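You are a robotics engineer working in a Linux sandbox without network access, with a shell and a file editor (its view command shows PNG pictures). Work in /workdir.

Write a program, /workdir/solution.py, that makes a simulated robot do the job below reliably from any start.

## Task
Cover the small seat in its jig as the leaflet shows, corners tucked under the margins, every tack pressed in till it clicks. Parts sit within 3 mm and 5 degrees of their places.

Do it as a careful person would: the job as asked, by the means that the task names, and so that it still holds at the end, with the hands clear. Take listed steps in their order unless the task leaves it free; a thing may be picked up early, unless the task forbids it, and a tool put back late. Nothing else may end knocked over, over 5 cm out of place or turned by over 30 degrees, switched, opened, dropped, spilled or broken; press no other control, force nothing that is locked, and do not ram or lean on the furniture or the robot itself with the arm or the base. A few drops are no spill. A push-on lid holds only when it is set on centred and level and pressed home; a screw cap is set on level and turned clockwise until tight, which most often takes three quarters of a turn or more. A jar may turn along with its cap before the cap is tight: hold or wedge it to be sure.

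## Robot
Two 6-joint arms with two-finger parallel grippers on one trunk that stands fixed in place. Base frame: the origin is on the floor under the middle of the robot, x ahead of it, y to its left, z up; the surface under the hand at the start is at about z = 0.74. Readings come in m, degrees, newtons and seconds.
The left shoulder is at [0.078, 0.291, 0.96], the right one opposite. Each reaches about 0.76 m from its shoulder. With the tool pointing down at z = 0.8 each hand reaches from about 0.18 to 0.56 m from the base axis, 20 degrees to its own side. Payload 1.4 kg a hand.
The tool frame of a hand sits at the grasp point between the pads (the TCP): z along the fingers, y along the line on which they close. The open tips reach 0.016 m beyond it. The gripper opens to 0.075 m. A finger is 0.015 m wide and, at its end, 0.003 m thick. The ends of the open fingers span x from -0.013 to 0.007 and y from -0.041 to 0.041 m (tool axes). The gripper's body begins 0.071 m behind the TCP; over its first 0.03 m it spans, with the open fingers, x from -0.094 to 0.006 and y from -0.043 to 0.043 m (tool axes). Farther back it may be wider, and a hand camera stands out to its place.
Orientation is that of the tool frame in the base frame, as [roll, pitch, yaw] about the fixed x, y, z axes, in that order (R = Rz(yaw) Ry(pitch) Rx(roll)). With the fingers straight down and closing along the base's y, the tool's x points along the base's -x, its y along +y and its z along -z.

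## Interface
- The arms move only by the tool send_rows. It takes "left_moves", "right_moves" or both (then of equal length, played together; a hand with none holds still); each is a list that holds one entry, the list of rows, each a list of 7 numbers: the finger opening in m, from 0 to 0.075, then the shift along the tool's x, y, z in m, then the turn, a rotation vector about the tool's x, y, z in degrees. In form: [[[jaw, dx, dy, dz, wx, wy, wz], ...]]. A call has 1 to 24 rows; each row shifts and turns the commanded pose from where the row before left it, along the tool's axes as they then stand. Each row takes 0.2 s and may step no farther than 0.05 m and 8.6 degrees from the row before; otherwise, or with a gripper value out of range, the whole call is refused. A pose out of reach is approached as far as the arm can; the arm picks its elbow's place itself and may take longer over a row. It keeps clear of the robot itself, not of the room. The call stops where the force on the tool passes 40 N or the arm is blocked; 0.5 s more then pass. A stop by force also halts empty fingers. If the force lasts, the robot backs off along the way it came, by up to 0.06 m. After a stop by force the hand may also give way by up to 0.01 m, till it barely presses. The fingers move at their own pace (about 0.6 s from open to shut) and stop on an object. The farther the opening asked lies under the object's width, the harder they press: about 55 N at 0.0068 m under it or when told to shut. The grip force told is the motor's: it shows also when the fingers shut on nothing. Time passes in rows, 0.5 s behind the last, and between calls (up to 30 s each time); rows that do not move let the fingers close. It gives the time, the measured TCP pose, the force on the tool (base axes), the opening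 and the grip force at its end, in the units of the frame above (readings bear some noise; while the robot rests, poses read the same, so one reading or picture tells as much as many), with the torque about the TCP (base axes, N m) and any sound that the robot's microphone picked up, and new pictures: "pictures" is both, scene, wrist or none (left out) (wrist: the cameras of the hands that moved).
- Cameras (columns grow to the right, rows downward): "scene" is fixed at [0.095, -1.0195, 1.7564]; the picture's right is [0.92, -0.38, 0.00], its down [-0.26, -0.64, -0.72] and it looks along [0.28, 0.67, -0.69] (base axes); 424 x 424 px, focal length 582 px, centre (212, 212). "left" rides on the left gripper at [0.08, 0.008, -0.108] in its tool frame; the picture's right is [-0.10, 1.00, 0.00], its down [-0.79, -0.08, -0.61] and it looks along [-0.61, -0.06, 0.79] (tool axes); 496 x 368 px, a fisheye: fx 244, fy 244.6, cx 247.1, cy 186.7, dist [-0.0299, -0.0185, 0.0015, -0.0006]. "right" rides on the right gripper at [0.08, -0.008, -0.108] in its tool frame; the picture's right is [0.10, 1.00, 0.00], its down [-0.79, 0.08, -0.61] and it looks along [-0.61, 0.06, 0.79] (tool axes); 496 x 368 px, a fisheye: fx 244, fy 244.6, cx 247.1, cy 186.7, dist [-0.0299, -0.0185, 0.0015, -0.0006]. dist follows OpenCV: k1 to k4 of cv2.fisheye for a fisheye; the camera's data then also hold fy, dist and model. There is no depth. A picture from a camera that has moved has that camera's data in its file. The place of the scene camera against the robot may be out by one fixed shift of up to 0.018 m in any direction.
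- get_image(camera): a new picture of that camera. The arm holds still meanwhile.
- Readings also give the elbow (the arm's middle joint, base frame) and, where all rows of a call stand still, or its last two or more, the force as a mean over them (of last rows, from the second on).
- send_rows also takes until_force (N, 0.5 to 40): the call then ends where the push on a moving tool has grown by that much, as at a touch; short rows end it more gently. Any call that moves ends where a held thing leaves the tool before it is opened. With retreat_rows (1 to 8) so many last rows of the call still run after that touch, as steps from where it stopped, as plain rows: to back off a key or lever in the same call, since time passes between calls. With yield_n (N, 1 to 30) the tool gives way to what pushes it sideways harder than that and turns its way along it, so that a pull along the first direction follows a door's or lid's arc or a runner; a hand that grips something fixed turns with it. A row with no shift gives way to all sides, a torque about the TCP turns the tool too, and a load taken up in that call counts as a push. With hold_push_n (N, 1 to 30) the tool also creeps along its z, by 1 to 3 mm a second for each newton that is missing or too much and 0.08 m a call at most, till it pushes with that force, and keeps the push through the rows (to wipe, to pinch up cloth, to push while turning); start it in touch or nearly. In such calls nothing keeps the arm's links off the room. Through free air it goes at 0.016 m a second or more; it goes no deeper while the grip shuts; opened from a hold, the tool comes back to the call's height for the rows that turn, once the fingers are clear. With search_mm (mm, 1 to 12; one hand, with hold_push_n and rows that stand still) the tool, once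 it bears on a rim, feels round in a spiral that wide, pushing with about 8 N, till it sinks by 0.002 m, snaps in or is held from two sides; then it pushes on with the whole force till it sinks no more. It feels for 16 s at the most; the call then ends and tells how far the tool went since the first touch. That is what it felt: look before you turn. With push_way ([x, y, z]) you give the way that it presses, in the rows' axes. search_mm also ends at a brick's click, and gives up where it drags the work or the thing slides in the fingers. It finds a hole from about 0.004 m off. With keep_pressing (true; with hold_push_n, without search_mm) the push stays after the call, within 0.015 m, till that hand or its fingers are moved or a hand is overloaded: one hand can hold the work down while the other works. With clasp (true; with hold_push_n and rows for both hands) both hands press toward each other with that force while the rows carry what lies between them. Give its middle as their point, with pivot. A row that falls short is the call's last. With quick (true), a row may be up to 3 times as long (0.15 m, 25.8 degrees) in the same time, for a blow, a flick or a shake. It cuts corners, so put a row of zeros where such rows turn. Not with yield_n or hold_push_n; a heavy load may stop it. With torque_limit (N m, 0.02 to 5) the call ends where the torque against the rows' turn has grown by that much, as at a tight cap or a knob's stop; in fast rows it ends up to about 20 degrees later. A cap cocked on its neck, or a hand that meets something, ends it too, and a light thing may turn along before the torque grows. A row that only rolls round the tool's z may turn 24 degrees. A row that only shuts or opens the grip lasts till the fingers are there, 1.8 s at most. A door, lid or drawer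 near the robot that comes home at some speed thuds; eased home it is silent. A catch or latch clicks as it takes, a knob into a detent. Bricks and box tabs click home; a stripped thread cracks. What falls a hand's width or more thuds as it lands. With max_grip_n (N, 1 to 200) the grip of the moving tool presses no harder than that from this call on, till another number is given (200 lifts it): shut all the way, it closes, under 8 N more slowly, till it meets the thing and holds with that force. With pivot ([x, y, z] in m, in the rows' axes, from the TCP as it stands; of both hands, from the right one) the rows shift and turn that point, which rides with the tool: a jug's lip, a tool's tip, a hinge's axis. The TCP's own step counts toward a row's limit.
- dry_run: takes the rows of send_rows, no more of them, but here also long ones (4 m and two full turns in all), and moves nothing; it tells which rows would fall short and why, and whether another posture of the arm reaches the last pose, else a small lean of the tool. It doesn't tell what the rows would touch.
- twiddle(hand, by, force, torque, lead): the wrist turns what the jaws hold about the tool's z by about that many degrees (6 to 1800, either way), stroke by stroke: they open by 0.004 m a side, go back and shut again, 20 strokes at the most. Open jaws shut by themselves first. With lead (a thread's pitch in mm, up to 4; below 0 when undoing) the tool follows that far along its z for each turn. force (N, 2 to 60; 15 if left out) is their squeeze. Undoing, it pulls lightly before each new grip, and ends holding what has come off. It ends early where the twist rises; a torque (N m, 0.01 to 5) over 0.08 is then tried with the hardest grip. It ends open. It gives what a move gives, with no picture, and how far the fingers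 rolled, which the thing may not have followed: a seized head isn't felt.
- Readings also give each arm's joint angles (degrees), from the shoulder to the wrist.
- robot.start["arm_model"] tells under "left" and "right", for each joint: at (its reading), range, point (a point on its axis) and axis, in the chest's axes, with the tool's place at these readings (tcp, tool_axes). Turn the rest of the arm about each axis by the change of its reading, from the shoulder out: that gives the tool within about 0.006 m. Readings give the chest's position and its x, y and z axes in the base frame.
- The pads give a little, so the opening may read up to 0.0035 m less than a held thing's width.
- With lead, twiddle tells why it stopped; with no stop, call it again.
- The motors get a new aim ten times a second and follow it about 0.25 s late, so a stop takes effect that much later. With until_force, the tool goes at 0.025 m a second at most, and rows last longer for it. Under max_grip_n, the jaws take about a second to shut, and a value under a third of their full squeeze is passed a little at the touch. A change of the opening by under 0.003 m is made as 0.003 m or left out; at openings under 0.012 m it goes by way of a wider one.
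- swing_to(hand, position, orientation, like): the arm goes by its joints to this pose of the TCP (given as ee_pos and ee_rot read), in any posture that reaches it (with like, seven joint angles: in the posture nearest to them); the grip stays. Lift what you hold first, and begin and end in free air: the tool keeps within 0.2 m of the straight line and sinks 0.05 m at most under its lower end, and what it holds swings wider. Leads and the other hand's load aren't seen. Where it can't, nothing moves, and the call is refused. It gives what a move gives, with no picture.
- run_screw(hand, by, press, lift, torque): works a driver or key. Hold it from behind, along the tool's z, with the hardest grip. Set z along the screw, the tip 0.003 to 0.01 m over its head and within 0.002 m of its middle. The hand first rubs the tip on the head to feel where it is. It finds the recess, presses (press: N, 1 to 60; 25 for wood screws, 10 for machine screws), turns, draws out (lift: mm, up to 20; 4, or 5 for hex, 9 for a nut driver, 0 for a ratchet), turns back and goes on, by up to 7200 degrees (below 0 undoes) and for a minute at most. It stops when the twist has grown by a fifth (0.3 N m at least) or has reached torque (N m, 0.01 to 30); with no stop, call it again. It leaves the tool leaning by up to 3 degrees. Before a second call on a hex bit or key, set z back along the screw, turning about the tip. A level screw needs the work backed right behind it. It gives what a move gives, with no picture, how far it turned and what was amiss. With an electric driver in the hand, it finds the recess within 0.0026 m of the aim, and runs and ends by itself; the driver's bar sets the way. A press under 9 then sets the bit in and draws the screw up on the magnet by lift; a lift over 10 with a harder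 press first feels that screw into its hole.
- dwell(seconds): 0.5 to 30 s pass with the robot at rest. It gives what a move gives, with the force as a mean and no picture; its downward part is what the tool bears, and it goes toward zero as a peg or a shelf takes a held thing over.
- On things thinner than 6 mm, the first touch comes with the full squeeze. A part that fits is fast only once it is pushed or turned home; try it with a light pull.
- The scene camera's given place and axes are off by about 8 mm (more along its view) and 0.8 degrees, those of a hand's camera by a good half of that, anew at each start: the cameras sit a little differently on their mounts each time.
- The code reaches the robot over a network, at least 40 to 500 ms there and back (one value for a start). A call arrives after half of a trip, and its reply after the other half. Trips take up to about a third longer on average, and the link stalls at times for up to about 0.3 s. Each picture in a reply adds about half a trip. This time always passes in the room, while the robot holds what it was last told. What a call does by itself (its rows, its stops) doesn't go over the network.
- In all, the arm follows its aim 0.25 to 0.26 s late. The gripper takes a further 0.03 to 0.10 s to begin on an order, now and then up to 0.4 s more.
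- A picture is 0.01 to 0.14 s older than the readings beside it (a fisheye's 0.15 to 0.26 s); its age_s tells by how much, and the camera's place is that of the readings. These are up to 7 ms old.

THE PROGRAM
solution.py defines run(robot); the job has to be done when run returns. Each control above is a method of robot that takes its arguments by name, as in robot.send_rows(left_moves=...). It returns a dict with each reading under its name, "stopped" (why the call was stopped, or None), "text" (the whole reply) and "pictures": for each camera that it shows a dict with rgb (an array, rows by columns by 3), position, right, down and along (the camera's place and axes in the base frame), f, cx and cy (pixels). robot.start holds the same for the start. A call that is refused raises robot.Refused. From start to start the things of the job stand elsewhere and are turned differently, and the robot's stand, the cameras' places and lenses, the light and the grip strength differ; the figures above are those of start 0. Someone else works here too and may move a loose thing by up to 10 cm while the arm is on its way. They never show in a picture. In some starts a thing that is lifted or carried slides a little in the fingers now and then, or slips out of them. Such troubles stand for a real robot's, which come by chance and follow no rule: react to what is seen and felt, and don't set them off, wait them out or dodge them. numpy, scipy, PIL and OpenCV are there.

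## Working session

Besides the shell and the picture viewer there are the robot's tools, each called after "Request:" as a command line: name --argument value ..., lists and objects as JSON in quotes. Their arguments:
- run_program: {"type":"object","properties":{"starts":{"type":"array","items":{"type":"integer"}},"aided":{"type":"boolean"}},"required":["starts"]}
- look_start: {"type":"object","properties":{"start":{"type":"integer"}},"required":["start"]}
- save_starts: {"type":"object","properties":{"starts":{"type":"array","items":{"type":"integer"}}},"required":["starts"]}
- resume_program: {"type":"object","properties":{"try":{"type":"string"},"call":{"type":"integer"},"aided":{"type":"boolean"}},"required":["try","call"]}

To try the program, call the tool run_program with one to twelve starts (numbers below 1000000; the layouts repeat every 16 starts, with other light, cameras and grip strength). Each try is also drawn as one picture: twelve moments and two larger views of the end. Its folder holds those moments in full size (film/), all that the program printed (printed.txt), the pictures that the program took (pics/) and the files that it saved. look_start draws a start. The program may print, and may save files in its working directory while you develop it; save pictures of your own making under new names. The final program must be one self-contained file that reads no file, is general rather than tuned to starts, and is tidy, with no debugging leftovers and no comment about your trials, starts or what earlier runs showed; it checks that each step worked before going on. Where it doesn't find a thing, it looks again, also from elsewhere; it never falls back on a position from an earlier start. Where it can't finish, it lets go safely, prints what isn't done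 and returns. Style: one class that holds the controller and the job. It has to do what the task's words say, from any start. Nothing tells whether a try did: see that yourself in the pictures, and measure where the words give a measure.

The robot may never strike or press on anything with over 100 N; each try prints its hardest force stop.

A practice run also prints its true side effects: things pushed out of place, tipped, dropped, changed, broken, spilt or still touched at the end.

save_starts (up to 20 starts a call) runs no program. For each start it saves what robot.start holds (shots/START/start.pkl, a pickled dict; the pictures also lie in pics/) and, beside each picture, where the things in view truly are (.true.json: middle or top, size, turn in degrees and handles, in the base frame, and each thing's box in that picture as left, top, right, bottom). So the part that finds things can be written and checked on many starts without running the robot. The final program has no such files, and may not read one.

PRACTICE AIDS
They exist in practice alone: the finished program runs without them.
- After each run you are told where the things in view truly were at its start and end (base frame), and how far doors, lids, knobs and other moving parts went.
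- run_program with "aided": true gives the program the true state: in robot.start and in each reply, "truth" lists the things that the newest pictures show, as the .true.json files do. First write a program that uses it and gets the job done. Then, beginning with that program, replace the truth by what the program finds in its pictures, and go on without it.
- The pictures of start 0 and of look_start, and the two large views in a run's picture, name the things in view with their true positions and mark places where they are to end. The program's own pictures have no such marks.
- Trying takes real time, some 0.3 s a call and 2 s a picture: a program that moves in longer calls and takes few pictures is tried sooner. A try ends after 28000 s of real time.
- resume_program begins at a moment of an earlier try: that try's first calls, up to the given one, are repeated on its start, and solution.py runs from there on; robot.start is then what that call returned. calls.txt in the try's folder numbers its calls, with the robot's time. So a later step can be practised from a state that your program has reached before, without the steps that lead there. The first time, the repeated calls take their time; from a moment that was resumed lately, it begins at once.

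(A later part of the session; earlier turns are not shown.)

View /workdir/v/a.png

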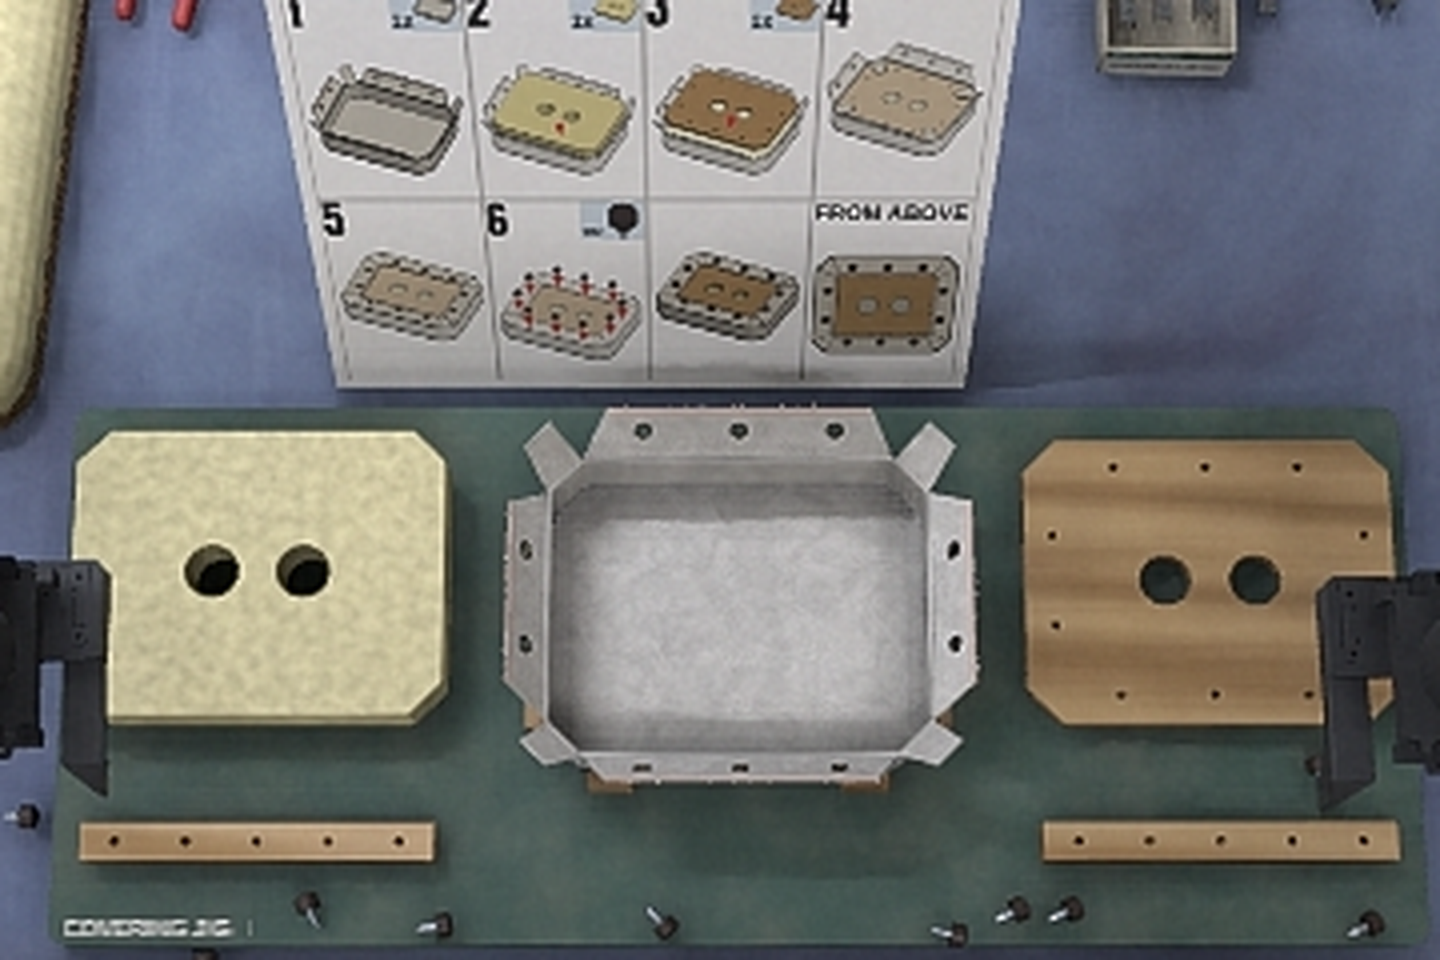

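View /workdir/v/b.png

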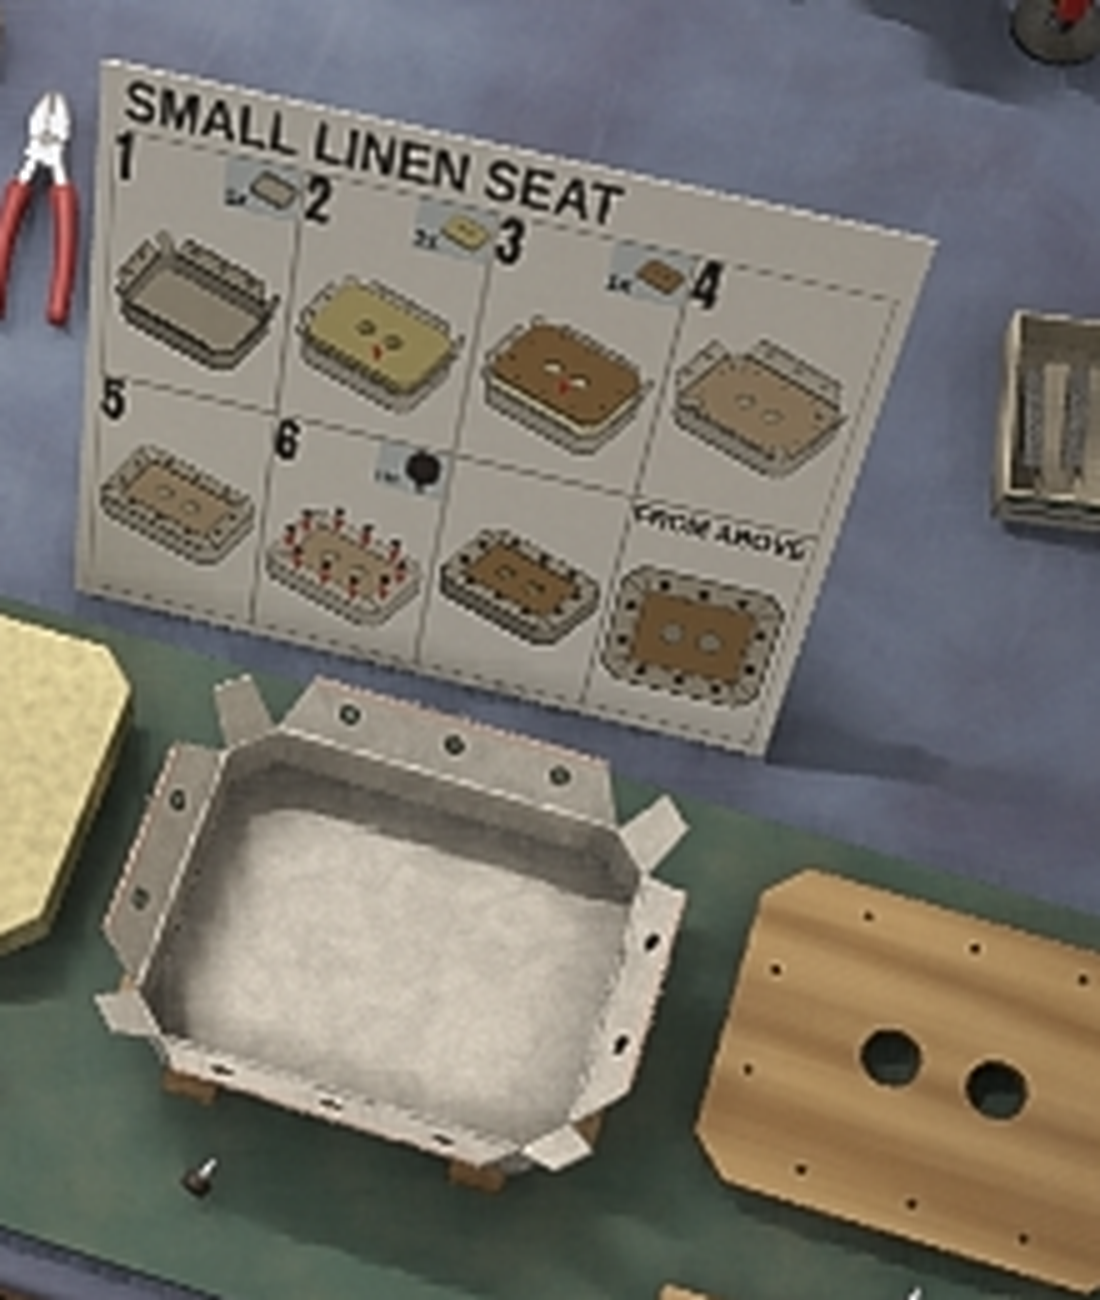

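```bash
cd /workdir; cat > kin.py <<'E'
import numpy as np, pickle
from scipy.spatial.transform import Rotation as Rot
def rv(v): return Rot.from_rotvec(np.asarray(v,float)).as_matrix()
def rpy(a): return Rot.from_euler('xyz',a,degrees=True).as_matrix()
def logm(R): return Rot.from_matrix(R).as_rotvec()
J=[0,1,3,4,5,6]
class Arm:
    def __init__(s,start,h):
        m=start['arm_model'][h]
        c=np.array(start['chest position']);A=np.array(start['chest axes']).T
        s.q0=np.array(m['at'])[J]; s.rng=np.array(m['range'])[J]
        s.pt=np.array(m['point'])[J]@A.T+c; s.ax=np.array(m['axis'])[J]@A.T
        s.ax/=np.linalg.norm(s.ax,axis=1)[:,None]
        s.p0=A@np.array(m['tcp'])+c
        R=A@np.array(m['tool_axes']).T
        u,_,v=np.linalg.svd(R); s.R0=u@v
    def fk(s,q,full=False):
        R=np.eye(3);t=np.zeros(3);P=[];Z=[]
        for i in range(6):
            P.append(R@s.pt[i]+t);Z.append(R@s.ax[i])
            Ri=rv(s.ax[i]*np.radians(q[i]-s.q0[i]))
            t=t+R@(s.pt[i]-Ri@s.pt[i]);R=R@Ri
        p=R@s.p0+t;Rt=R@s.R0
        if full: return p,Rt,np.array(P),np.array(Z)
        return p,Rt
    def ik(s,p,R,q,it=40):
        q=np.array(q,float)
        for _ in range(it):
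            pp,RR,P,Z=s.fk(q,True)
            e=np.r_[p-pp,0.2*logm(R@RR.T)]
            if np.linalg.norm(e)<1e-5: break
            Jm=np.vstack([np.cross(Z,pp-P).T,0.2*Z.T])
            d=np.linalg.solve(Jm.T@Jm+1e-5*np.eye(6),Jm.T@e)
            d*=min(1,0.4/np.abs(d).max())
            q=np.clip(q+np.degrees(d),s.rng[:,0],s.rng[:,1])
        return q,np.linalg.norm(e)
E
python3 - <<'E'
import sys; sys.path.insert(0,'/workdir')
from kin import *
np.set_printoptions(precision=4,suppress=True)
st=pickle.load(open('/workdir/shots/0/start.pkl','rb'))
for h in ['left','right']:
    a=Arm(st,h)
    p,R,P,Z=a.fk([0,0,90,0,90,0],True)
    print(h,p,R,P,Z,sep='\n')
    for s in range(1,5):
        s2=pickle.load(open(f'/workdir/shots/{s}/start.pkl','rb'))
        q=np.array(s2[h+'_joint angles'])[J]
        p,R=a.fk(q); print(p-s2[h+'_ee_pos'],np.degrees(logm(R@rpy(s2[h+'_ee_rot']).T)))
E
cat > solution.py <<'E'
import numpy as np, pickle, os, sys, time
from scipy.spatial.transform import Rotation as Rot
def rpy(a): return Rot.from_euler('xyz',a,degrees=True).as_matrix()
def run(robot):
    print(os.getcwd(), os.listdir('.'), os.path.exists('/workdir/kin.py'))
    print([a for a in dir(robot) if not a.startswith('_')])
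    print(robot.start.keys())
    def show(r): print(r['text']); print('-----', r.get('stopped'))
    z=[0.075,0,0,0,0,0,0]
    r=robot.send_rows(right_moves=[[[0.075,-0.02,0,0,0,0,0]]*3],pictures='wrist'); show(r); print(r.keys()); print(r.get('truth'))
    r=robot.send_rows(right_moves=[[z]*2]); show(r)
    r=robot.send_rows(right_moves=[[z]*2]); show(r)
    for i in range(6):
        r=robot.send_rows(right_moves=[[[0.075,0,0,-0.001,0,0,0]]]); print(r['time_s'],r['right_ee_pos'],r['right_ee_rot'],r['right_contact_force'])
    for i in range(6):
        r=robot.send_rows(right_moves=[[[0.075,0,0.001,0,0,0,0]]]); print(r['time_s'],r['right_ee_pos'],r['right_ee_rot'],r['right_contact_force'])
    for i in range(6):
        r=robot.send_rows(right_moves=[[[0.075,0,-0.001,0,0,0,0]]]); print(r['time_s'],r['right_ee_pos'],r['right_ee_rot'],r['right_contact_force'])
    r=robot.send_rows(right_moves=[[[0.075,0,0,0,0,-8,0]]*5],pictures='wrist'); show(r)
    r=robot.dry_run(right_moves=[[[0.075,0,0,0.4,0,0,0]]]); show(r); print(r)
    r=robot.send_rows(right_moves=[[[0.0,0,0,0,0,0,0]]],pictures='wrist'); show(r)
    r=robot.get_image(camera='right'); show(r); print(r.keys())
E
```

```text
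left
[0.5651 0.2999 1.24  ]
[[ 0.      0.0002  1.    ]
 [-0.0001  1.     -0.0002]
 [-1.     -0.0001  0.    ]]
[[0.0599 0.3    0.9191]
 [0.0799 0.3    0.96  ]
 [0.0798 0.2999 1.224 ]
 [0.3248 0.2999 1.284 ]
 [0.3988 0.2999 1.3235]
 [0.4341 0.2999 1.284 ]]
[[ 0.      0.     -1.    ]
 [ 0.0001  1.      0.    ]
 [ 0.0001  1.      0.    ]
 [ 0.0001  1.      0.    ]
 [-0.0001  0.      1.    ]
 [-1.      0.0002 -0.    ]]
[-0.0001  0.0004 -0.0001] [ 0.0736  0.0219 -0.0044]
[-0.      0.0003 -0.0001] [ 0.0009 -0.0788 -0.004 ]
[-0.0001  0.      0.0003] [-0.038  -0.0867 -0.0035]
[ 0.0001 -0.0001  0.0003] [-0.0332 -0.0452 -0.0042]
right
[ 0.565  -0.3     1.2401]
[[ 0.      0.0002  1.    ]
 [ 0.0001  1.     -0.0002]
 [-1.      0.0001  0.    ]]
[[ 0.0597 -0.3     0.9191]
 [ 0.0797 -0.3     0.96  ]
 [ 0.0797 -0.3     1.224 ]
 [ 0.3247 -0.3     1.2841]
 [ 0.3988 -0.3001  1.3235]
 [ 0.434  -0.3     1.2841]]
[[ 0.      0.      1.    ]
 [ 0.0001  1.      0.    ]
 [ 0.0001  1.     -0.    ]
 [ 0.0001  1.     -0.    ]
 [ 0.     -0.     -1.    ]
 [ 1.     -0.0002  0.    ]]
[-0.0001  0.0002  0.0002] [ 0.0382 -0.0691 -0.0141]
[-0.0002  0.      0.0002] [-0.0024 -0.0696 -0.0133]
[-0.0002 -0.0001  0.0001] [ 0.0148 -0.0279 -0.1118]
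[ 0.0001  0.0003 -0.    ] [-0.022  -0.0817 -0.0142]
```

Request:
run_program --starts '[0]' --aided true

```text
start 0: the program ran to its end; ended at 22 s after 25 calls; force stops 0; side effects: none; picture: runs/003_start0/film.png
truly, at the start (base frame, m): firm foam slab middle [0.535, 0.225, 0.775], turned -90.0 degrees; drilled seat ply middle [0.535, -0.385, 0.765], turned -90.0 degrees; press tack middle [0.369, 0.065, 0.76], turned 102.0 degrees; press tack middle [0.4, 0.233, 0.76], turned 176.0 degrees; press tack middle [0.331, 0.334, 0.76], turned -90.0 degrees; press tack middle [0.453, 0.385, 0.748], turned 67.0 degrees; press tack middle [0.41, 0.267, 0.76], turned 49.0 degrees; press tack middle [0.34, -0.099, 0.76], turned -162.0 degrees; press tack middle [0.287, -0.024, 0.751], turned 170.0 degrees; press tack middle [0.334, -0.478, 0.76], turned 177.0 degrees; press tack middle [0.323, -0.291, 0.76], turned -22.0 degrees; press tack middle [0.315, -0.232, 0.76], turned -87.0 degrees; front linen margin middle [0.403, -0.08, 0.812], turned to -35.1 degrees (shut -60.0, open 93.0); front right linen corner middle [0.418, -0.197, 0.811], turned to -35.1 degrees (shut -60.0, open 93.0); front left linen corner middle [0.418, 0.037, 0.811], turned to -35.1 degrees (shut -60.0, open 93.0); right linen margin middle [0.51, -0.211, 0.812], turned to -35.1 degrees (shut -60.0, open 93.0)
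truly, at the end (base frame, m): firm foam slab middle [0.535, 0.225, 0.775], turned -90.0 degrees; drilled seat ply middle [0.535, -0.385, 0.765], turned -90.0 degrees; press tack middle [0.369, 0.065, 0.76], turned 102.0 degrees; press tack middle [0.4, 0.233, 0.76], turned 176.0 degrees; press tack middle [0.331, 0.334, 0.76], turned -90.0 degrees; press tack middle [0.453, 0.385, 0.748], turned 67.0 degrees; press tack middle [0.41, 0.267, 0.76], turned 49.0 degrees; press tack middle [0.34, -0.099, 0.76], turned -162.0 degrees; press tack middle [0.287, -0.024, 0.751], turned 170.0 degrees; press tack middle [0.334, -0.478, 0.76], turned 177.0 degrees; press tack middle [0.323, -0.291, 0.76], turned -22.0 degrees; press tack middle [0.315, -0.232, 0.76], turned -87.0 degrees; front linen margin middle [0.403, -0.08, 0.812], turned to -35.1 degrees (shut -60.0, open 93.0); front right linen corner middle [0.418, -0.197, 0.811], turned to -35.1 degrees (shut -60.0, open 93.0); front left linen corner middle [0.418, 0.037, 0.811], turned to -35.1 degrees (shut -60.0, open 93.0); right linen margin middle [0.51, -0.211, 0.812], turned to -35.1 degrees (shut -60.0, open 93.0)
truly, parts that move: front linen margin turns from -60 (shut) to 93 (open) degrees: -35.1 at the start, -35.1 to -35.1 on the way, -35.1 at the end; front right linen corner turns from -60 (shut) to 93 (open) degrees: -35.1 at the start, -35.1 to -35.1 on the way, -35.1 at the end; front left linen corner turns from -60 (shut) to 93 (open) degrees: -35.1 at the start, -35.1 to -35.1 on the way, -35.1 at the end; right linen margin turns from -60 (shut) to 93 (open) degrees: -35.1 at the start, -35.1 to -35.1 on the way, -35.1 at the end
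, 0.76], 'size': [0.016, 0.016, 0.022], 'yaw': 49.0, 'tilt': 91, 'foot_top_z': [0.752, 0.768]}, {'name': 'press tack', 'centre': [0.34, -0.099, 0.76], 'size': [0.016, 0.016, 0.022], 'yaw': -162.0, 'tilt': 91, 'foot_top_z': [0.752, 0.768]}, {'name': 'press tack', 'centre': [0.287, -0.024, 0.751], 'size': [0.016, 0.016, 0.022], 'yaw': 170.0, 'tilt': 180, 'foot_top_z': [0.74, 0.762]}, {'name': 'press tack', 'centre': [0.334, -0.478, 0.76], 'size': [0.016, 0.016, 0.022], 'yaw': 177.0, 'tilt': 91, 'foot_top_z': [0.752, 0.768]}, {'name': 'press tack', 'centre': [0.323, -0.291, 0.76], 'size': [0.016, 0.016, 0.022], 'yaw': -22.0, 'tilt': 91, 'foot_top_z': [0.752, 0.768]}, {'name': 'press tack', 'centre': [0.315, -0.232, 0.76], 'size': [0.016, 0.016, 0.022], 'yaw': -87.0, 'tilt': 91, 'foot_top_z': [0.752, 0.768]}, {'name': 'front linen margin', 'centre': [0.403, -0.08, 0.812], 'moves': 'turns', 'axis': [0.0, 1.0, 0.0], 'pivot': [0.413, -0.08, 0.798], 'now': -35.1, 'shut_open': [-60.0, 93.0]}, {'name': 'front right linen corner', 'centre': [0.418, -0.197, 0.811], 'moves': 'turns', 'axis': [-0.71, 0.71, 0.0], 'pivot': [0.425, -0.19, 0.796], 'now': -35.1, 'shut_open': [-60.0, 93.0]}, {'name': 'front left linen corner', 'centre': [0.418, 0.037, 0.811], 'moves': 'turns', 'axis': [0.71, 0.71, 0.0], 'pivot': [0.425, 0.03, 0.796], 'now': -35.1, 'shut_open': [-60.0, 93.0]}, {'name': 'right linen margin', 'centre': [0.51, -0.211, 0.812], 'moves': 'turns', 'axis': [-1.0, 0.0, 0.0], 'pivot': [0.51, -0.202, 0.798], 'now': -35.1, 'shut_open': [-60.0, 93.0]}], 'pictures': {}}
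time_s: 21.5
left_ee_pos: [0.2988, 0.1495, 0.973]
left_ee_rot: [-179.7, 0.0, -179.9]
left_contact_force: [-0.2, 0.1, -0.5]
left_mean force: [-0.12, 0.02, -0.12]
left_ft_torque: [-0.03, 0.01, 0.0]
left_width: 0.0751
left_grip_force: 0.0
left_joint angles: [27.9, 10.5, 0.0, 94.8, 74.7, 89.8, 27.9]
left_elbow: [0.12, 0.2681, 1.2201]
right_ee_pos: [0.3727, -0.1166, 0.9775]
right_ee_rot: [179.7, 39.9, 179.5]
right_contact_force: [0.4, -0.9, -0.4]
right_mean force: [-0.24, -0.29, -0.61]
right_ft_torque: [-0.01, -0.01, 0.04]
right_width: 0.0
right_grip_force: 38.7
right_joint angles: [37.4, -2.1, 0.0, 112.4, 36.2, 113.0, 30.8]
right_elbow: [0.0682, -0.2941, 1.2242]
right joints allow a turn about the tool's z of: [90.0, -150.0]
chest position: [-0.0002, 0.0, 0.96]
chest axes: [[1.0, 0.0, 0.0], [0.0, 1.0, 0.0], [0.0, 0.0, 1.0]]
----- None
taken
----- None
dict_keys(['stopped', 'text', 'taken', 'truth', 'pictures'])
```

```bash
cd /workdir; ls -R runs/003_start0; cut -c1-400 runs/003_start0/printed.txt | grep -v '^left\|^chest'; cat runs/003_start0/calls.txt
```

```text
runs/003_start0:
calls.txt
film
film.png
pics
printed.txt
solution.py

runs/003_start0/film:
00_0s.png
01_0s.png
02_5s.png
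03_5s.png
04_10s.png
05_10s.png
06_15s.png
07_15s.png
08_20s.png
09_20s.png
10_22s.png
11_22s.png

runs/003_start0/pics:
000_left.json
000_left.png
000_right.json
000_right.png
000_scene.json
000_scene.png
001_right.json
001_right.png
025_right.json
025_right.png
028_right.json
028_right.png
029_right.json
029_right.png
/workdir/runs/003_start0 ['.link', 'solution.py', 'printed.txt', 'pics'] True
['Refused', 'start']
dict_keys(['stopped', 'text', 'time_s', 'left_ee_pos', 'left_ee_rot', 'left_contact_force', 'left_ft_torque', 'left_width', 'left_grip_force', 'left_joint angles', 'left_elbow', 'right_ee_pos', 'right_ee_rot', 'right_contact_force', 'right_ft_torque', 'right_width', 'right_grip_force', 'right_joint angles', 'right_elbow', 'chest position', 'chest axes', 'truth', 'pictures', 'arm_model'])
time_s: 1.2
right_ee_pos: [0.3723, -0.1156, 0.9734]
right_ee_rot: [179.7, 0.3, 179.8]
right_contact_force: [-5.0, -0.9, -1.7]
right_ft_torque: [0.01, 0.01, -0.03]
right_width: 0.0751
right_grip_force: 0.0
right_joint angles: [27.3, 29.1, 0.0, 69.4, 81.1, 89.9, 27.5]
right_elbow: [0.192, -0.2319, 1.191]
right joints allow a turn about the tool's z of: [90.0, -150.0]
----- None
dict_keys(['stopped', 'text', 'time_s', 'left_ee_pos', 'left_ee_rot', 'left_contact_force', 'left_ft_torque', 'left_width', 'left_grip_force', 'left_joint angles', 'left_elbow', 'right_ee_pos', 'right_ee_rot', 'right_contact_force', 'right_ft_torque', 'right_width', 'right_grip_force', 'right_joint angles', 'right_elbow', "right joints allow a turn about the tool's z of", 'chest position', 'chest 
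[{'name': 'firm foam slab', 'centre': [0.535, 0.225, 0.775], 'size': [0.237, 0.187, 0.03], 'yaw': -90.0, 'tilt': 0, 'foot_top_z': [0.76, 0.79]}, {'name': 'drilled seat ply', 'centre': [0.535, -0.385, 0.765], 'size': [0.238, 0.188, 0.009], 'yaw': -90.0, 'tilt': 0, 'foot_top_z': [0.76, 0.769]}, {'name': 'press tack', 'centre': [0.369, 0.065, 0.76], 'size': [0.016, 0.016, 0.022], 'yaw': 102.0, 'tilt'
time_s: 2.3
right_ee_pos: [0.3724, -0.1154, 0.9741]
right_ee_rot: [179.7, 0.3, 179.8]
right_contact_force: [0.2, -0.2, -0.7]
right_mean force: [-2.07, -0.84, -0.71]
right_ft_torque: [0.01, 0.01, 0.01]
right_width: 0.0751
right_grip_force: 0.1
right_joint angles: [27.3, 29.1, 0.0, 69.1, 81.3, 89.9, 27.5]
right_elbow: [0.192, -0.2319, 1.191]
right joints allow a turn about the tool's z of: [90.0, -150.0]
----- None
time_s: 3.3
right_ee_pos: [0.3724, -0.1154, 0.9741]
right_ee_rot: [179.7, 0.3, 179.8]
right_contact_force: [-0.8, -0.6, -0.6]
right_mean force: [-0.95, -0.25, -0.79]
right_ft_torque: [-0.02, -0.05, -0.03]
right_width: 0.0751
right_grip_force: 0.0
right_joint angles: [27.3, 29.1, 0.0, 69.1, 81.3, 89.9, 27.5]
right_elbow: [0.192, -0.2319, 1.191]
right joints allow a turn about the tool's z of: [90.0, -150.0]
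----- None
4.2 [0.3724, -0.1154, 0.9741] [179.7, 0.3, 179.8] [-0.7, 1.2, -0.7]
5.0 [0.372, -0.1152, 0.9757] [179.7, 0.3, 179.9] [-1.1, -1.4, 0.1]
5.9 [0.3722, -0.1154, 0.9757] [179.7, 0.3, 179.8] [-0.4, 0.7, 0.1]
6.7 [0.3715, -0.1159, 0.9759] [179.8, 0.1, 179.9] [-1.4, -0.7, -0.7]
7.5 [0.3715, -0.1157, 0.978] [179.8, 0.2, 179.9] [-1.5, -1.1, -1.0]
8.4 [0.3722, -0.116, 0.9793] [179.8, 0.2, 179.8] [-3.6, -2.2, -1.9]
9.2 [0.3727, -0.1149, 0.9791] [179.7, 0.3, 179.9] [0.0, -1.2, -0.8]
10.1 [0.3723, -0.1143, 0.9791] [179.7, 0.3, 179.9] [-1.7, -0.1, -0.6]
10.9 [0.3725, -0.1138, 0.9793] [179.8, 0.2, 179.9] [-2.9, -2.6, -2.1]
11.8 [0.3727, -0.113, 0.9799] [179.8, 0.2, 179.8] [-1.7, -1.2, -0.3]
12.6 [0.3732, -0.1126, 0.9797] [179.8, 0.2, 179.7] [0.3, 0.0, 0.9]
13.5 [0.3727, -0.1112, 0.9794] [179.8, 0.2, 179.8] [0.9, 1.5, 0.9]
14.3 [0.3728, -0.1114, 0.9793] [179.8, 0.2, 179.8] [0.2, -1.2, 0.3]
15.1 [0.3728, -0.112, 0.9788] [179.9, 0.0, 179.8] [0.3, 0.7, 0.5]
16.0 [0.3726, -0.1125, 0.9785] [179.9, 0.0, 179.8] [1.2, 0.7, -0.3]
16.8 [0.372, -0.1134, 0.9769] [-180.0, -0.3, 179.8] [1.2, 0.3, 1.5]
17.6 [0.3722, -0.115, 0.9763] [-179.9, -0.3, 179.8] [0.7, 0.8, 0.4]
18.5 [0.3725, -0.1154, 0.9768] [-179.9, -0.3, 179.8] [1.3, 0.9, 0.4]
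time_s: 20.1
right_ee_pos: [0.3734, -0.116, 0.9782]
right_ee_rot: [179.7, 39.7, 179.4]
right_contact_force: [2.6, 2.1, 0.8]
right_ft_torque: [0.0, 0.1, 0.0]
right_width: 0.0751
right_grip_force: 0.0
right_joint angles: [37.3, -1.8, 0.0, 111.9, 36.5, 112.9, 30.9]
right_elbow: [0.0689, -0.2931, 1.224]
right joints allow a turn about the tool's z of: [90.0, -150.0]
----- None
every row is in reach
----- None
{'stopped': None, 'text': 'every row is in reach', 'every row is in reach': '', 'truth': [{'name': 'firm foam slab', 'centre': [0.535, 0.225, 0.775], 'size': [0.237, 0.187, 0.03], 'yaw': -90.0, 'tilt': 0, 'foot_top_z': [0.76, 0.79]}, {'name': 'drilled seat ply', 'centre': [0.535, -0.385, 0.765], 'size': [0.238, 0.188, 0.009], 'yaw': -90.0, 'tilt': 0, 'foot_top_z': [0.76, 0.769]}, {'name': 'press t
time_s: 21.5
right_ee_pos: [0.3727, -0.1166, 0.9775]
right_ee_rot: [179.7, 39.9, 179.5]
right_contact_force: [0.4, -0.9, -0.4]
right_mean force: [-0.24, -0.29, -0.61]
right_ft_torque: [-0.01, -0.01, 0.04]
right_width: 0.0
right_grip_force: 38.7
right_joint angles: [37.4, -2.1, 0.0, 112.4, 36.2, 113.0, 30.8]
right_elbow: [0.0682, -0.2941, 1.2242]
right joints allow a turn about the tool's z of: [90.0, -150.0]
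----- None
taken
----- None
dict_keys(['stopped', 'text', 'taken', 'truth', 'pictures'])
1 1.2 s send_rows
2 2.3 s send_rows
3 3.3 s send_rows
4 4.2 s send_rows
5 5.0 s send_rows
6 5.9 s send_rows
7 6.7 s send_rows
8 7.5 s send_rows
9 8.4 s send_rows
10 9.2 s send_rows
11 10.1 s send_rows
12 10.9 s send_rows
13 11.8 s send_rows
14 12.6 s send_rows
15 13.5 s send_rows
16 14.3 s send_rows
17 15.1 s send_rows
18 16.0 s send_rows
19 16.8 s send_rows
20 17.6 s send_rows
21 18.5 s send_rows
22 20.1 s send_rows
23 20.3 s dry_run
24 21.5 s send_rows
25 21.7 s get_image
```

```bash
cd /workdir; cat > dev.py <<'E'
import numpy as np, pickle, os, sys, time
from scipy.spatial.transform import Rotation as Rot
from kin import *
np.set_printoptions(precision=4,suppress=True,linewidth=200)
DOWN=np.diag([-1.,1,-1])
def Rz(a): return rv([0,0,np.radians(a)])
def Ry(a): return rv([0,np.radians(a),0])
def Rx(a): return rv([np.radians(a),0,0])
def ori(yaw=0,pitch=0,roll=0):
    "pitch>0: fingers point forward (away from the camera side)"
    return Rz(yaw)@DOWN@Ry(-pitch)@Rx(roll)
class Dev:
    def __init__(s,robot):
        s.r=robot; s.last=robot.start; s.log=[]; s.cmd={}; s.jaw={}
        for h in ['left','right']:
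            s.cmd[h]=s.pose(h); s.jaw[h]=min(0.075,robot.start[h+'_width'])
        s.log.append(('start',{},robot.start)); s.truth=robot.start.get('truth')
    def pose(s,h): return np.array(s.last[h+'_ee_pos']),rpy(s.last[h+'_ee_rot'])
    def call(s,name,tag=None,**k):
        r=getattr(s.r,name)(**k)
        if 'time_s' in r: s.last=r
        if 'truth' in r: s.truth=r['truth']
        s.log.append((tag or name,k,r)); return r
    def rows(s,h,wps,jaw,step=0.04,turn=8):
        p,R=s.cmd[h]; out=[]
        for w in wps:
            p1,R1=np.array(w[0],float),w[1]
            if R1 is None: R1=R
            st=w[2] if len(w)>2 else step
            v=logm(R.T@R1); n=max(1,int(np.ceil(max(np.linalg.norm(p1-p)/st,np.degrees(np.linalg.norm(v))/turn))))
            d=(p1-p)/n; dR=rv(v/n)
            for i in range(n):
                out.append([float(jaw),*map(float,R.T@d),*map(float,np.degrees(v/n))]); R=R@dR; p=p+d
        return out,(p,R)
    def move(s,h,p=None,R=None,jaw=None,step=0.04,turn=8,wps=None,rest=0,tag=None,**k):
        if jaw is not None: s.jaw[h]=jaw
        if p is None: p=s.cmd[h][0]
        rows,end=s.rows(h,wps or [(p,R)],s.jaw[h],step,turn)
        rows+= [[s.jaw[h],0,0,0,0,0,0]]*rest
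        pics=k.pop('pictures',None)
        for i in range(0,len(rows),24):
            kk=dict(k)
            if pics and i+24>=len(rows): kk['pictures']=pics
            r=s.call('send_rows',tag=tag,**{h+'_moves':[rows[i:i+24]]},**kk)
            if r['stopped']:
                print('STOP',r['stopped']); s.cmd[h]=s.pose(h); return r
        s.cmd[h]=end
        if 'hold_push_n' in k or 'yield_n' in k: s.cmd[h]=s.pose(h)
        return r
    def pic(s,h,tag='pic'):
        r=s.call('get_image',tag=tag,camera=h); r['_last']={k:v for k,v in s.last.items() if k!='pictures'}; return r['pictures'][h]
    def rep(s,h,tag=''):
        p,R=s.pose(h); r=s.last
        print(tag,'t',r['time_s'],'p',p,'err',(p-s.cmd[h][0])*1000,np.round(np.degrees(logm(R@s.cmd[h][1].T)),1),'F',r[h+'_contact_force'],'w',r[h+'_width'],r[h+'_grip_force'],'q',np.array(r[h+'_joint angles'])[J], r.get('sound',''),r.get('stopped') or '')
    def save(s): pickle.dump(s.log,open('log.pkl','wb'))
E
cat > solution.py <<'E'
import sys; sys.path.insert(0,'/workdir')
from dev import *
def run(robot):
    d=Dev(robot)
    try:
        h='right'
        for p,R in [((0.5,-0.385,0.9),ori()),((0.53,-0.385,0.83),ori()),((0.45,-0.385,0.83),ori()),((0.37,-0.385,0.80),ori()),((0.323,-0.291,0.79),ori()),((0.323,-0.291,0.775),ori(0,40)),
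                    ((0.45,-0.3,0.90),ori(0,0)),((0.5,-0.1,0.9),ori(20,0)),((0.6,-0.08,0.92),ori(20,20)),((0.62,-0.08,0.95),ori(0,30)),((0.4,-0.4,0.95),ori())]:
            d.move(h,p,R,rest=1,pictures='wrist'); d.rep(h)
        h='left'
        for p,R in [((0.5,0.225,0.93),ori()),((0.53,0.225,0.83),ori()),((0.45,0.225,0.85),ori()),((0.37,0.225,0.80),ori()),((0.45,0.1,0.9),ori()),((0.5,-0.05,0.9),ori(-30)),((0.4,0.3,0.95),ori())]:
            d.move(h,p,R,rest=1,pictures='wrist'); d.rep(h)
        for j in [0.05,0.03,0.016,0.0]:
            d.move(h,jaw=j,rest=1,pictures='wrist'); d.rep(h)
    finally: d.save()
E
```

```text
(no output)
```

Request:
run_program --starts '[0]' --aided true

```text
start 0: the program ran to its end; ended at 37 s after 22 calls; force stops 0; side effects: none; picture: runs/004_start0/film.png
truly, at the start (base frame, m): firm foam slab middle [0.535, 0.225, 0.775], turned -90.0 degrees; drilled seat ply middle [0.535, -0.385, 0.765], turned -90.0 degrees; press tack middle [0.369, 0.065, 0.76], turned 102.0 degrees; press tack middle [0.4, 0.233, 0.76], turned 176.0 degrees; press tack middle [0.331, 0.334, 0.76], turned -90.0 degrees; press tack middle [0.453, 0.385, 0.748], turned 67.0 degrees; press tack middle [0.41, 0.267, 0.76], turned 49.0 degrees; press tack middle [0.34, -0.099, 0.76], turned -162.0 degrees; press tack middle [0.287, -0.024, 0.751], turned 170.0 degrees; press tack middle [0.334, -0.478, 0.76], turned 177.0 degrees; press tack middle [0.323, -0.291, 0.76], turned -22.0 degrees; press tack middle [0.315, -0.232, 0.76], turned -87.0 degrees; front linen margin middle [0.403, -0.08, 0.812], turned to -35.1 degrees (shut -60.0, open 93.0); front right linen corner middle [0.418, -0.197, 0.811], turned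 to -35.1 degrees (shut -60.0, open 93.0); front left linen corner middle [0.418, 0.037, 0.811], turned to -35.1 degrees (shut -60.0, open 93.0); right linen margin middle [0.51, -0.211, 0.812], turned to -35.1 degrees (shut -60.0, open 93.0)
truly, at the end (base frame, m): firm foam slab middle [0.535, 0.225, 0.775], turned -90.0 degrees; drilled seat ply middle [0.535, -0.385, 0.765], turned -90.0 degrees; press tack middle [0.369, 0.065, 0.76], turned 102.0 degrees; press tack middle [0.4, 0.233, 0.76], turned 176.0 degrees; press tack middle [0.331, 0.334, 0.76], turned -90.0 degrees; press tack middle [0.453, 0.385, 0.748], turned 67.0 degrees; press tack middle [0.41, 0.267, 0.76], turned 49.0 degrees; press tack middle [0.34, -0.099, 0.76], turned -162.0 degrees; press tack middle [0.287, -0.024, 0.751], turned 170.0 degrees; press tack middle [0.334, -0.478, 0.76], turned 177.0 degrees; press tack middle [0.323, -0.291, 0.76], turned -22.0 degrees; press tack middle [0.315, -0.232, 0.76], turned -87.0 degrees; front right linen corner middle [0.418, -0.197, 0.811], turned to -35.1 degrees (shut -60.0, open 93.0); right linen margin middle [0.51, -0.211, 0.812], turned to -35.1 degrees (shut -60.0, open 93.0); front linen margin middle [0.403, -0.08, 0.812], turned to -35.1 degrees (shut -60.0, open 93.0); front left linen corner middle [0.418, 0.037, 0.811], turned to -35.1 degrees (shut -60.0, open 93.0)
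truly, parts that move: front linen margin turns from -60 (shut) to 93 (open) degrees: -35.1 at the start, -35.1 to -35.1 on the way, -35.1 at the end; front right linen corner turns from -60 (shut) to 93 (open) degrees: -35.1 at the start, -35.1 to -35.1 on the way, -35.1 at the end; front left linen corner turns from -60 (shut) to 93 (open) degrees: -35.1 at the start, -35.1 to -35.1 on the way, -35.1 at the end; right linen margin turns from -60 (shut) to 93 (open) degrees: -35.1 at the start, -35.1 to -35.1 on the way, -35.1 at the end; back right linen corner turns from -60 (shut) to 93 (open) degrees: -35.1 at the start, -35.1 to -35.1 on the way, -35.1 at the end; left linen margin turns from -60 (shut) to 93 (open) degrees: -35.1 at the start, -35.1 to -35.1 on the way, -35.1 at the end; back linen margin turns from -60 (shut) to 93 (open) degrees: -35.1 at the start, -35.1 to -35.1 on the way, -35.1 at the end; back left linen corner turns from -60 (shut) to 93 (open) degrees: -35.1 at the start, -35.1 to -35.1 on the way, -35.1 at the end

 t 10.4 p [ 0.3229 -0.2909  0.7746] err [-0.1  0.1 -0.4] [ 0.2 -0.1  0.1] F [0.5, -0.1, 0.1] w 0.0751 0.0 q [  2.6   6.8 165.9 -32.8  91.5   2. ]  
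 t 12.3 p [ 0.4468 -0.299   0.9038] err [-3.2  1.   3.8] [-0.2 -0.6 -0.2] F [-4.0, 0.4, -1.0] w 0.0751 0.2 q [ 0.2 36.6 73.4 69.4 90.2  0.3]  
 t 14.0 p [ 0.4882 -0.1432  0.9009] err [-11.8 -43.2   0.9] [ 0.3 -0.5 -4.4] F [-5.5, -1.0, -0.4] w 0.0751 0.1 q [19.7 60.9 30.6 87.8 89.9  4.1]  
 t 15.1 p [ 0.5237 -0.1378  0.9054] err [-76.3 -57.8 -14.6] [-3.4 11.  -4.5] F [-1.2, -0.5, -0.6] w 0.0751 0.1 q [19.1 65.4 20.  86.2 90.4  3.6]  
 t 16.6 p [ 0.5458 -0.1415  0.9309] err [-74.2 -61.5 -19.1] [-3.7 12.3 -4.4] F [-0.6, -0.7, 1.2] w 0.0751 0.2 q [ 19.7  61.2  22.5  81.3 100.8  21.7]  
 t 19.3 p [ 0.3325 -0.4119  0.9918] err [-67.5 -11.9  41.8] [-4.   9.1 -4.2] F [1.2, -0.1, 0.2] w 0.0751 0.0 q [-17.   21.4  78.7  87.7  96.2 -12.3]  
 t 21.2 p [0.4904 0.2155 0.9295] err [-9.6 -9.5 -0.5] [-0.3 -1.5 -0. ] F [-5.4, 0.2, -2.5] w 0.0751 0.2 q [10.1 51.9 40.9 85.7 90.  10.1]  
 t 22.7 p [0.5119 0.2158 0.8355] err [-18.1  -9.2   5.5] [-0.   0.1 -0. ] F [-2.0, 0.1, -0.6] w 0.0751 0.0 q [ 9.7 61.2 45.2 73.7 90.   9.6]  
 t 24.2 p [0.4296 0.2193 0.8498] err [-20.4  -5.7  -0.2] [ 0.1  0.5 -0.1] F [2.9, -0.2, 0.7] w 0.0751 0.0 q [11.1 38.3 83.3 58.9 90.  11. ]  
 t 25.7 p [0.351  0.2186 0.8013] err [-19.   -6.4   1.3] [ 0.   0.3 -0.1] F [0.6, 0.1, -0.6] w 0.0751 0.0 q [ 13.6  28.1 112.6  39.6  90.   13.6]  
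 t 27.6 p [0.4319 0.0939 0.9038] err [-18.1  -6.1   3.8] [-0.3 -0.3 -0.2] F [-2.4, 1.6, -0.4] w 0.0751 0.1 q [26.3 46.1 57.4 76.1 89.8 26.1]  
 t 28.7 p [0.4541 0.0473 0.8991] err [-45.9  97.3  -0.9] [-1.9 -2.2 22. ] F [-5.6, 3.2, -1.7] w 0.0751 0.0 q [30.6 60.  32.6 84.6 90.  22.6]  
 t 31.6 p [0.2198 0.3395 0.9503] err [-180.2   39.5    0.3] [-0.  -0.4 21.6] F [0.2, -0.4, 0.3] w 0.0751 0.1 q [-15.5 -14.2 123.6  70.1  90.    6. ]  
 t 33.1 p [0.2192 0.3389 0.9504] err [-180.8   38.9    0.4] [-0.2 -0.6 21.8] F [-0.3, 1.2, -0.4] w 0.0499 0.1 q [-15.6 -14.4 123.8  70.1  89.8   6.2]  
 t 34.4 p [0.2194 0.3384 0.9504] err [-180.6   38.4    0.4] [-0.2 -0.6 21.8] F [1.2, 1.6, 0.4] w 0.0299 0.1 q [-15.5 -14.4 123.8  70.1  89.8   6.3]  
 t 35.7 p [0.2194 0.3385 0.9505] err [-180.6   38.5    0.5] [-0.2 -0.6 21.8] F [0.6, 0.0, 1.0] w 0.0159 0.1 q [-15.5 -14.4 123.8  70.1  89.8   6.3]  
 t 37.0 p [0.2193 0.3385 0.9505] err [-180.7   38.5    0.5] [-0.2 -0.6 21.8] F [1.1, 0.3, -0.2] w 0.0 42.4 q [-15.5 -14.4 123.8  70.1  89.8   6.3]
```

```bash
cd /workdir; cat runs/004_start0/printed.txt | head -6; ls runs/004_start0/pics/*.png; cat > mont.py <<'E'
import sys
from PIL import Image, ImageDraw
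def mont(files,out,cols=3,scale=1.0,crop=None):
    ims=[Image.open(f).convert('RGB') for f in files]
    if crop: ims=[i.crop(crop) for i in ims]
    ims=[i.resize((int(i.width*scale),int(i.height*scale)),Image.BICUBIC) for i in ims]
    w=max(i.width for i in ims);h=max(i.height for i in ims)
    W=Image.new('RGB',(w*cols,h*((len(ims)+cols-1)//cols)))
    for k,i in enumerate(ims):
        ImageDraw.Draw(i).text((2,2),files[k].split('/')[-1],fill=(255,255,0))
        W.paste(i,((k%cols)*w,(k//cols)*h))
    W.save(out)
if __name__=='__main__':
    a=sys.argv; crop=None
    if a[1].startswith('crop='): crop=tuple(map(int,a[1][5:].split(','))); a=a[1:]
    mont(a[4:],a[1],int(a[2]),float(a[3]),crop)
E
python3 mont.py v/a.png 3 1.2 $(ls runs/004_start0/pics/*.png | tail -n +4 | head -9)
python3 mont.py v/b.png 3 1.2 $(ls runs/004_start0/pics/*.png | tail -n +15 | head -6) $(ls runs/004_start0/pics/*.png | tail -n 3)
```

```text
 t 2.6 p [ 0.5008 -0.386   0.9032] err [ 0.8 -1.   3.2] [-0.3 -0.1 -0.2] F [-7.8, 1.5, -2.0] w 0.0751 0.0 q [-10.   57.5  36.7  85.6  90.3  -9.7]  
 t 3.9 p [ 0.5296 -0.3873  0.8332] err [-0.4 -2.3  3.2] [-0.3  0.  -0.2] F [-0.5, -0.1, -0.9] w 0.0751 0.1 q [-9.6 71.4 25.8 82.8 90.3 -9.4]  
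 t 5.4 p [ 0.4494 -0.3858  0.8274] err [-0.6 -0.8 -2.6] [-0.2  0.5 -0.2] F [1.1, -1.2, -0.8] w 0.0751 0.1 q [-11.1  44.4  78.1  57.9  90.3 -10.9]  
 t 6.9 p [ 0.3686 -0.3851  0.7983] err [-1.4 -0.1 -1.7] [-0.2  0.4 -0.2] F [2.1, 0.5, -0.2] w 0.0751 0.1 q [-13.5  31.6 107.6  41.1  90.3 -13.3]  
 t 8.4 p [ 0.3203 -0.2912  0.7878] err [-2.7 -0.2 -2.2] [ 0.1  0.4 -0.1] F [-0.1, -0.1, 0.0] w 0.0751 0.1 q [  1.6  23.2 124.4  32.8  89.9   1.7]  
 t 10.4 p [ 0.3229 -0.2909  0.7746] err [-0.1  0.1 -0.4] [ 0.2 -0.1  0.1] F [0.5, -0.1, 0.1] w 0.0751 0.0 q [  2.6   6.8 165.9 -32.8  91.5   2. ]  
runs/004_start0/pics/000_left.png
runs/004_start0/pics/000_right.png
runs/004_start0/pics/000_scene.png
runs/004_start0/pics/001_right.png
runs/004_start0/pics/002_right.png
runs/004_start0/pics/003_right.png
runs/004_start0/pics/005_right.png
runs/004_start0/pics/006_right.png
runs/004_start0/pics/007_right.png
runs/004_start0/pics/008_right.png
runs/004_start0/pics/010_right.png
runs/004_start0/pics/011_right.png
runs/004_start0/pics/012_right.png
runs/004_start0/pics/013_right.png
runs/004_start0/pics/015_left.png
runs/004_start0/pics/016_left.png
runs/004_start0/pics/017_left.png
runs/004_start0/pics/018_left.png
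runs/004_start0/pics/020_left.png
runs/004_start0/pics/021_left.png
runs/004_start0/pics/022_left.png
runs/004_start0/pics/024_left.png
runs/004_start0/pics/025_left.png
runs/004_start0/pics/026_left.png
runs/004_start0/pics/027_left.png
```

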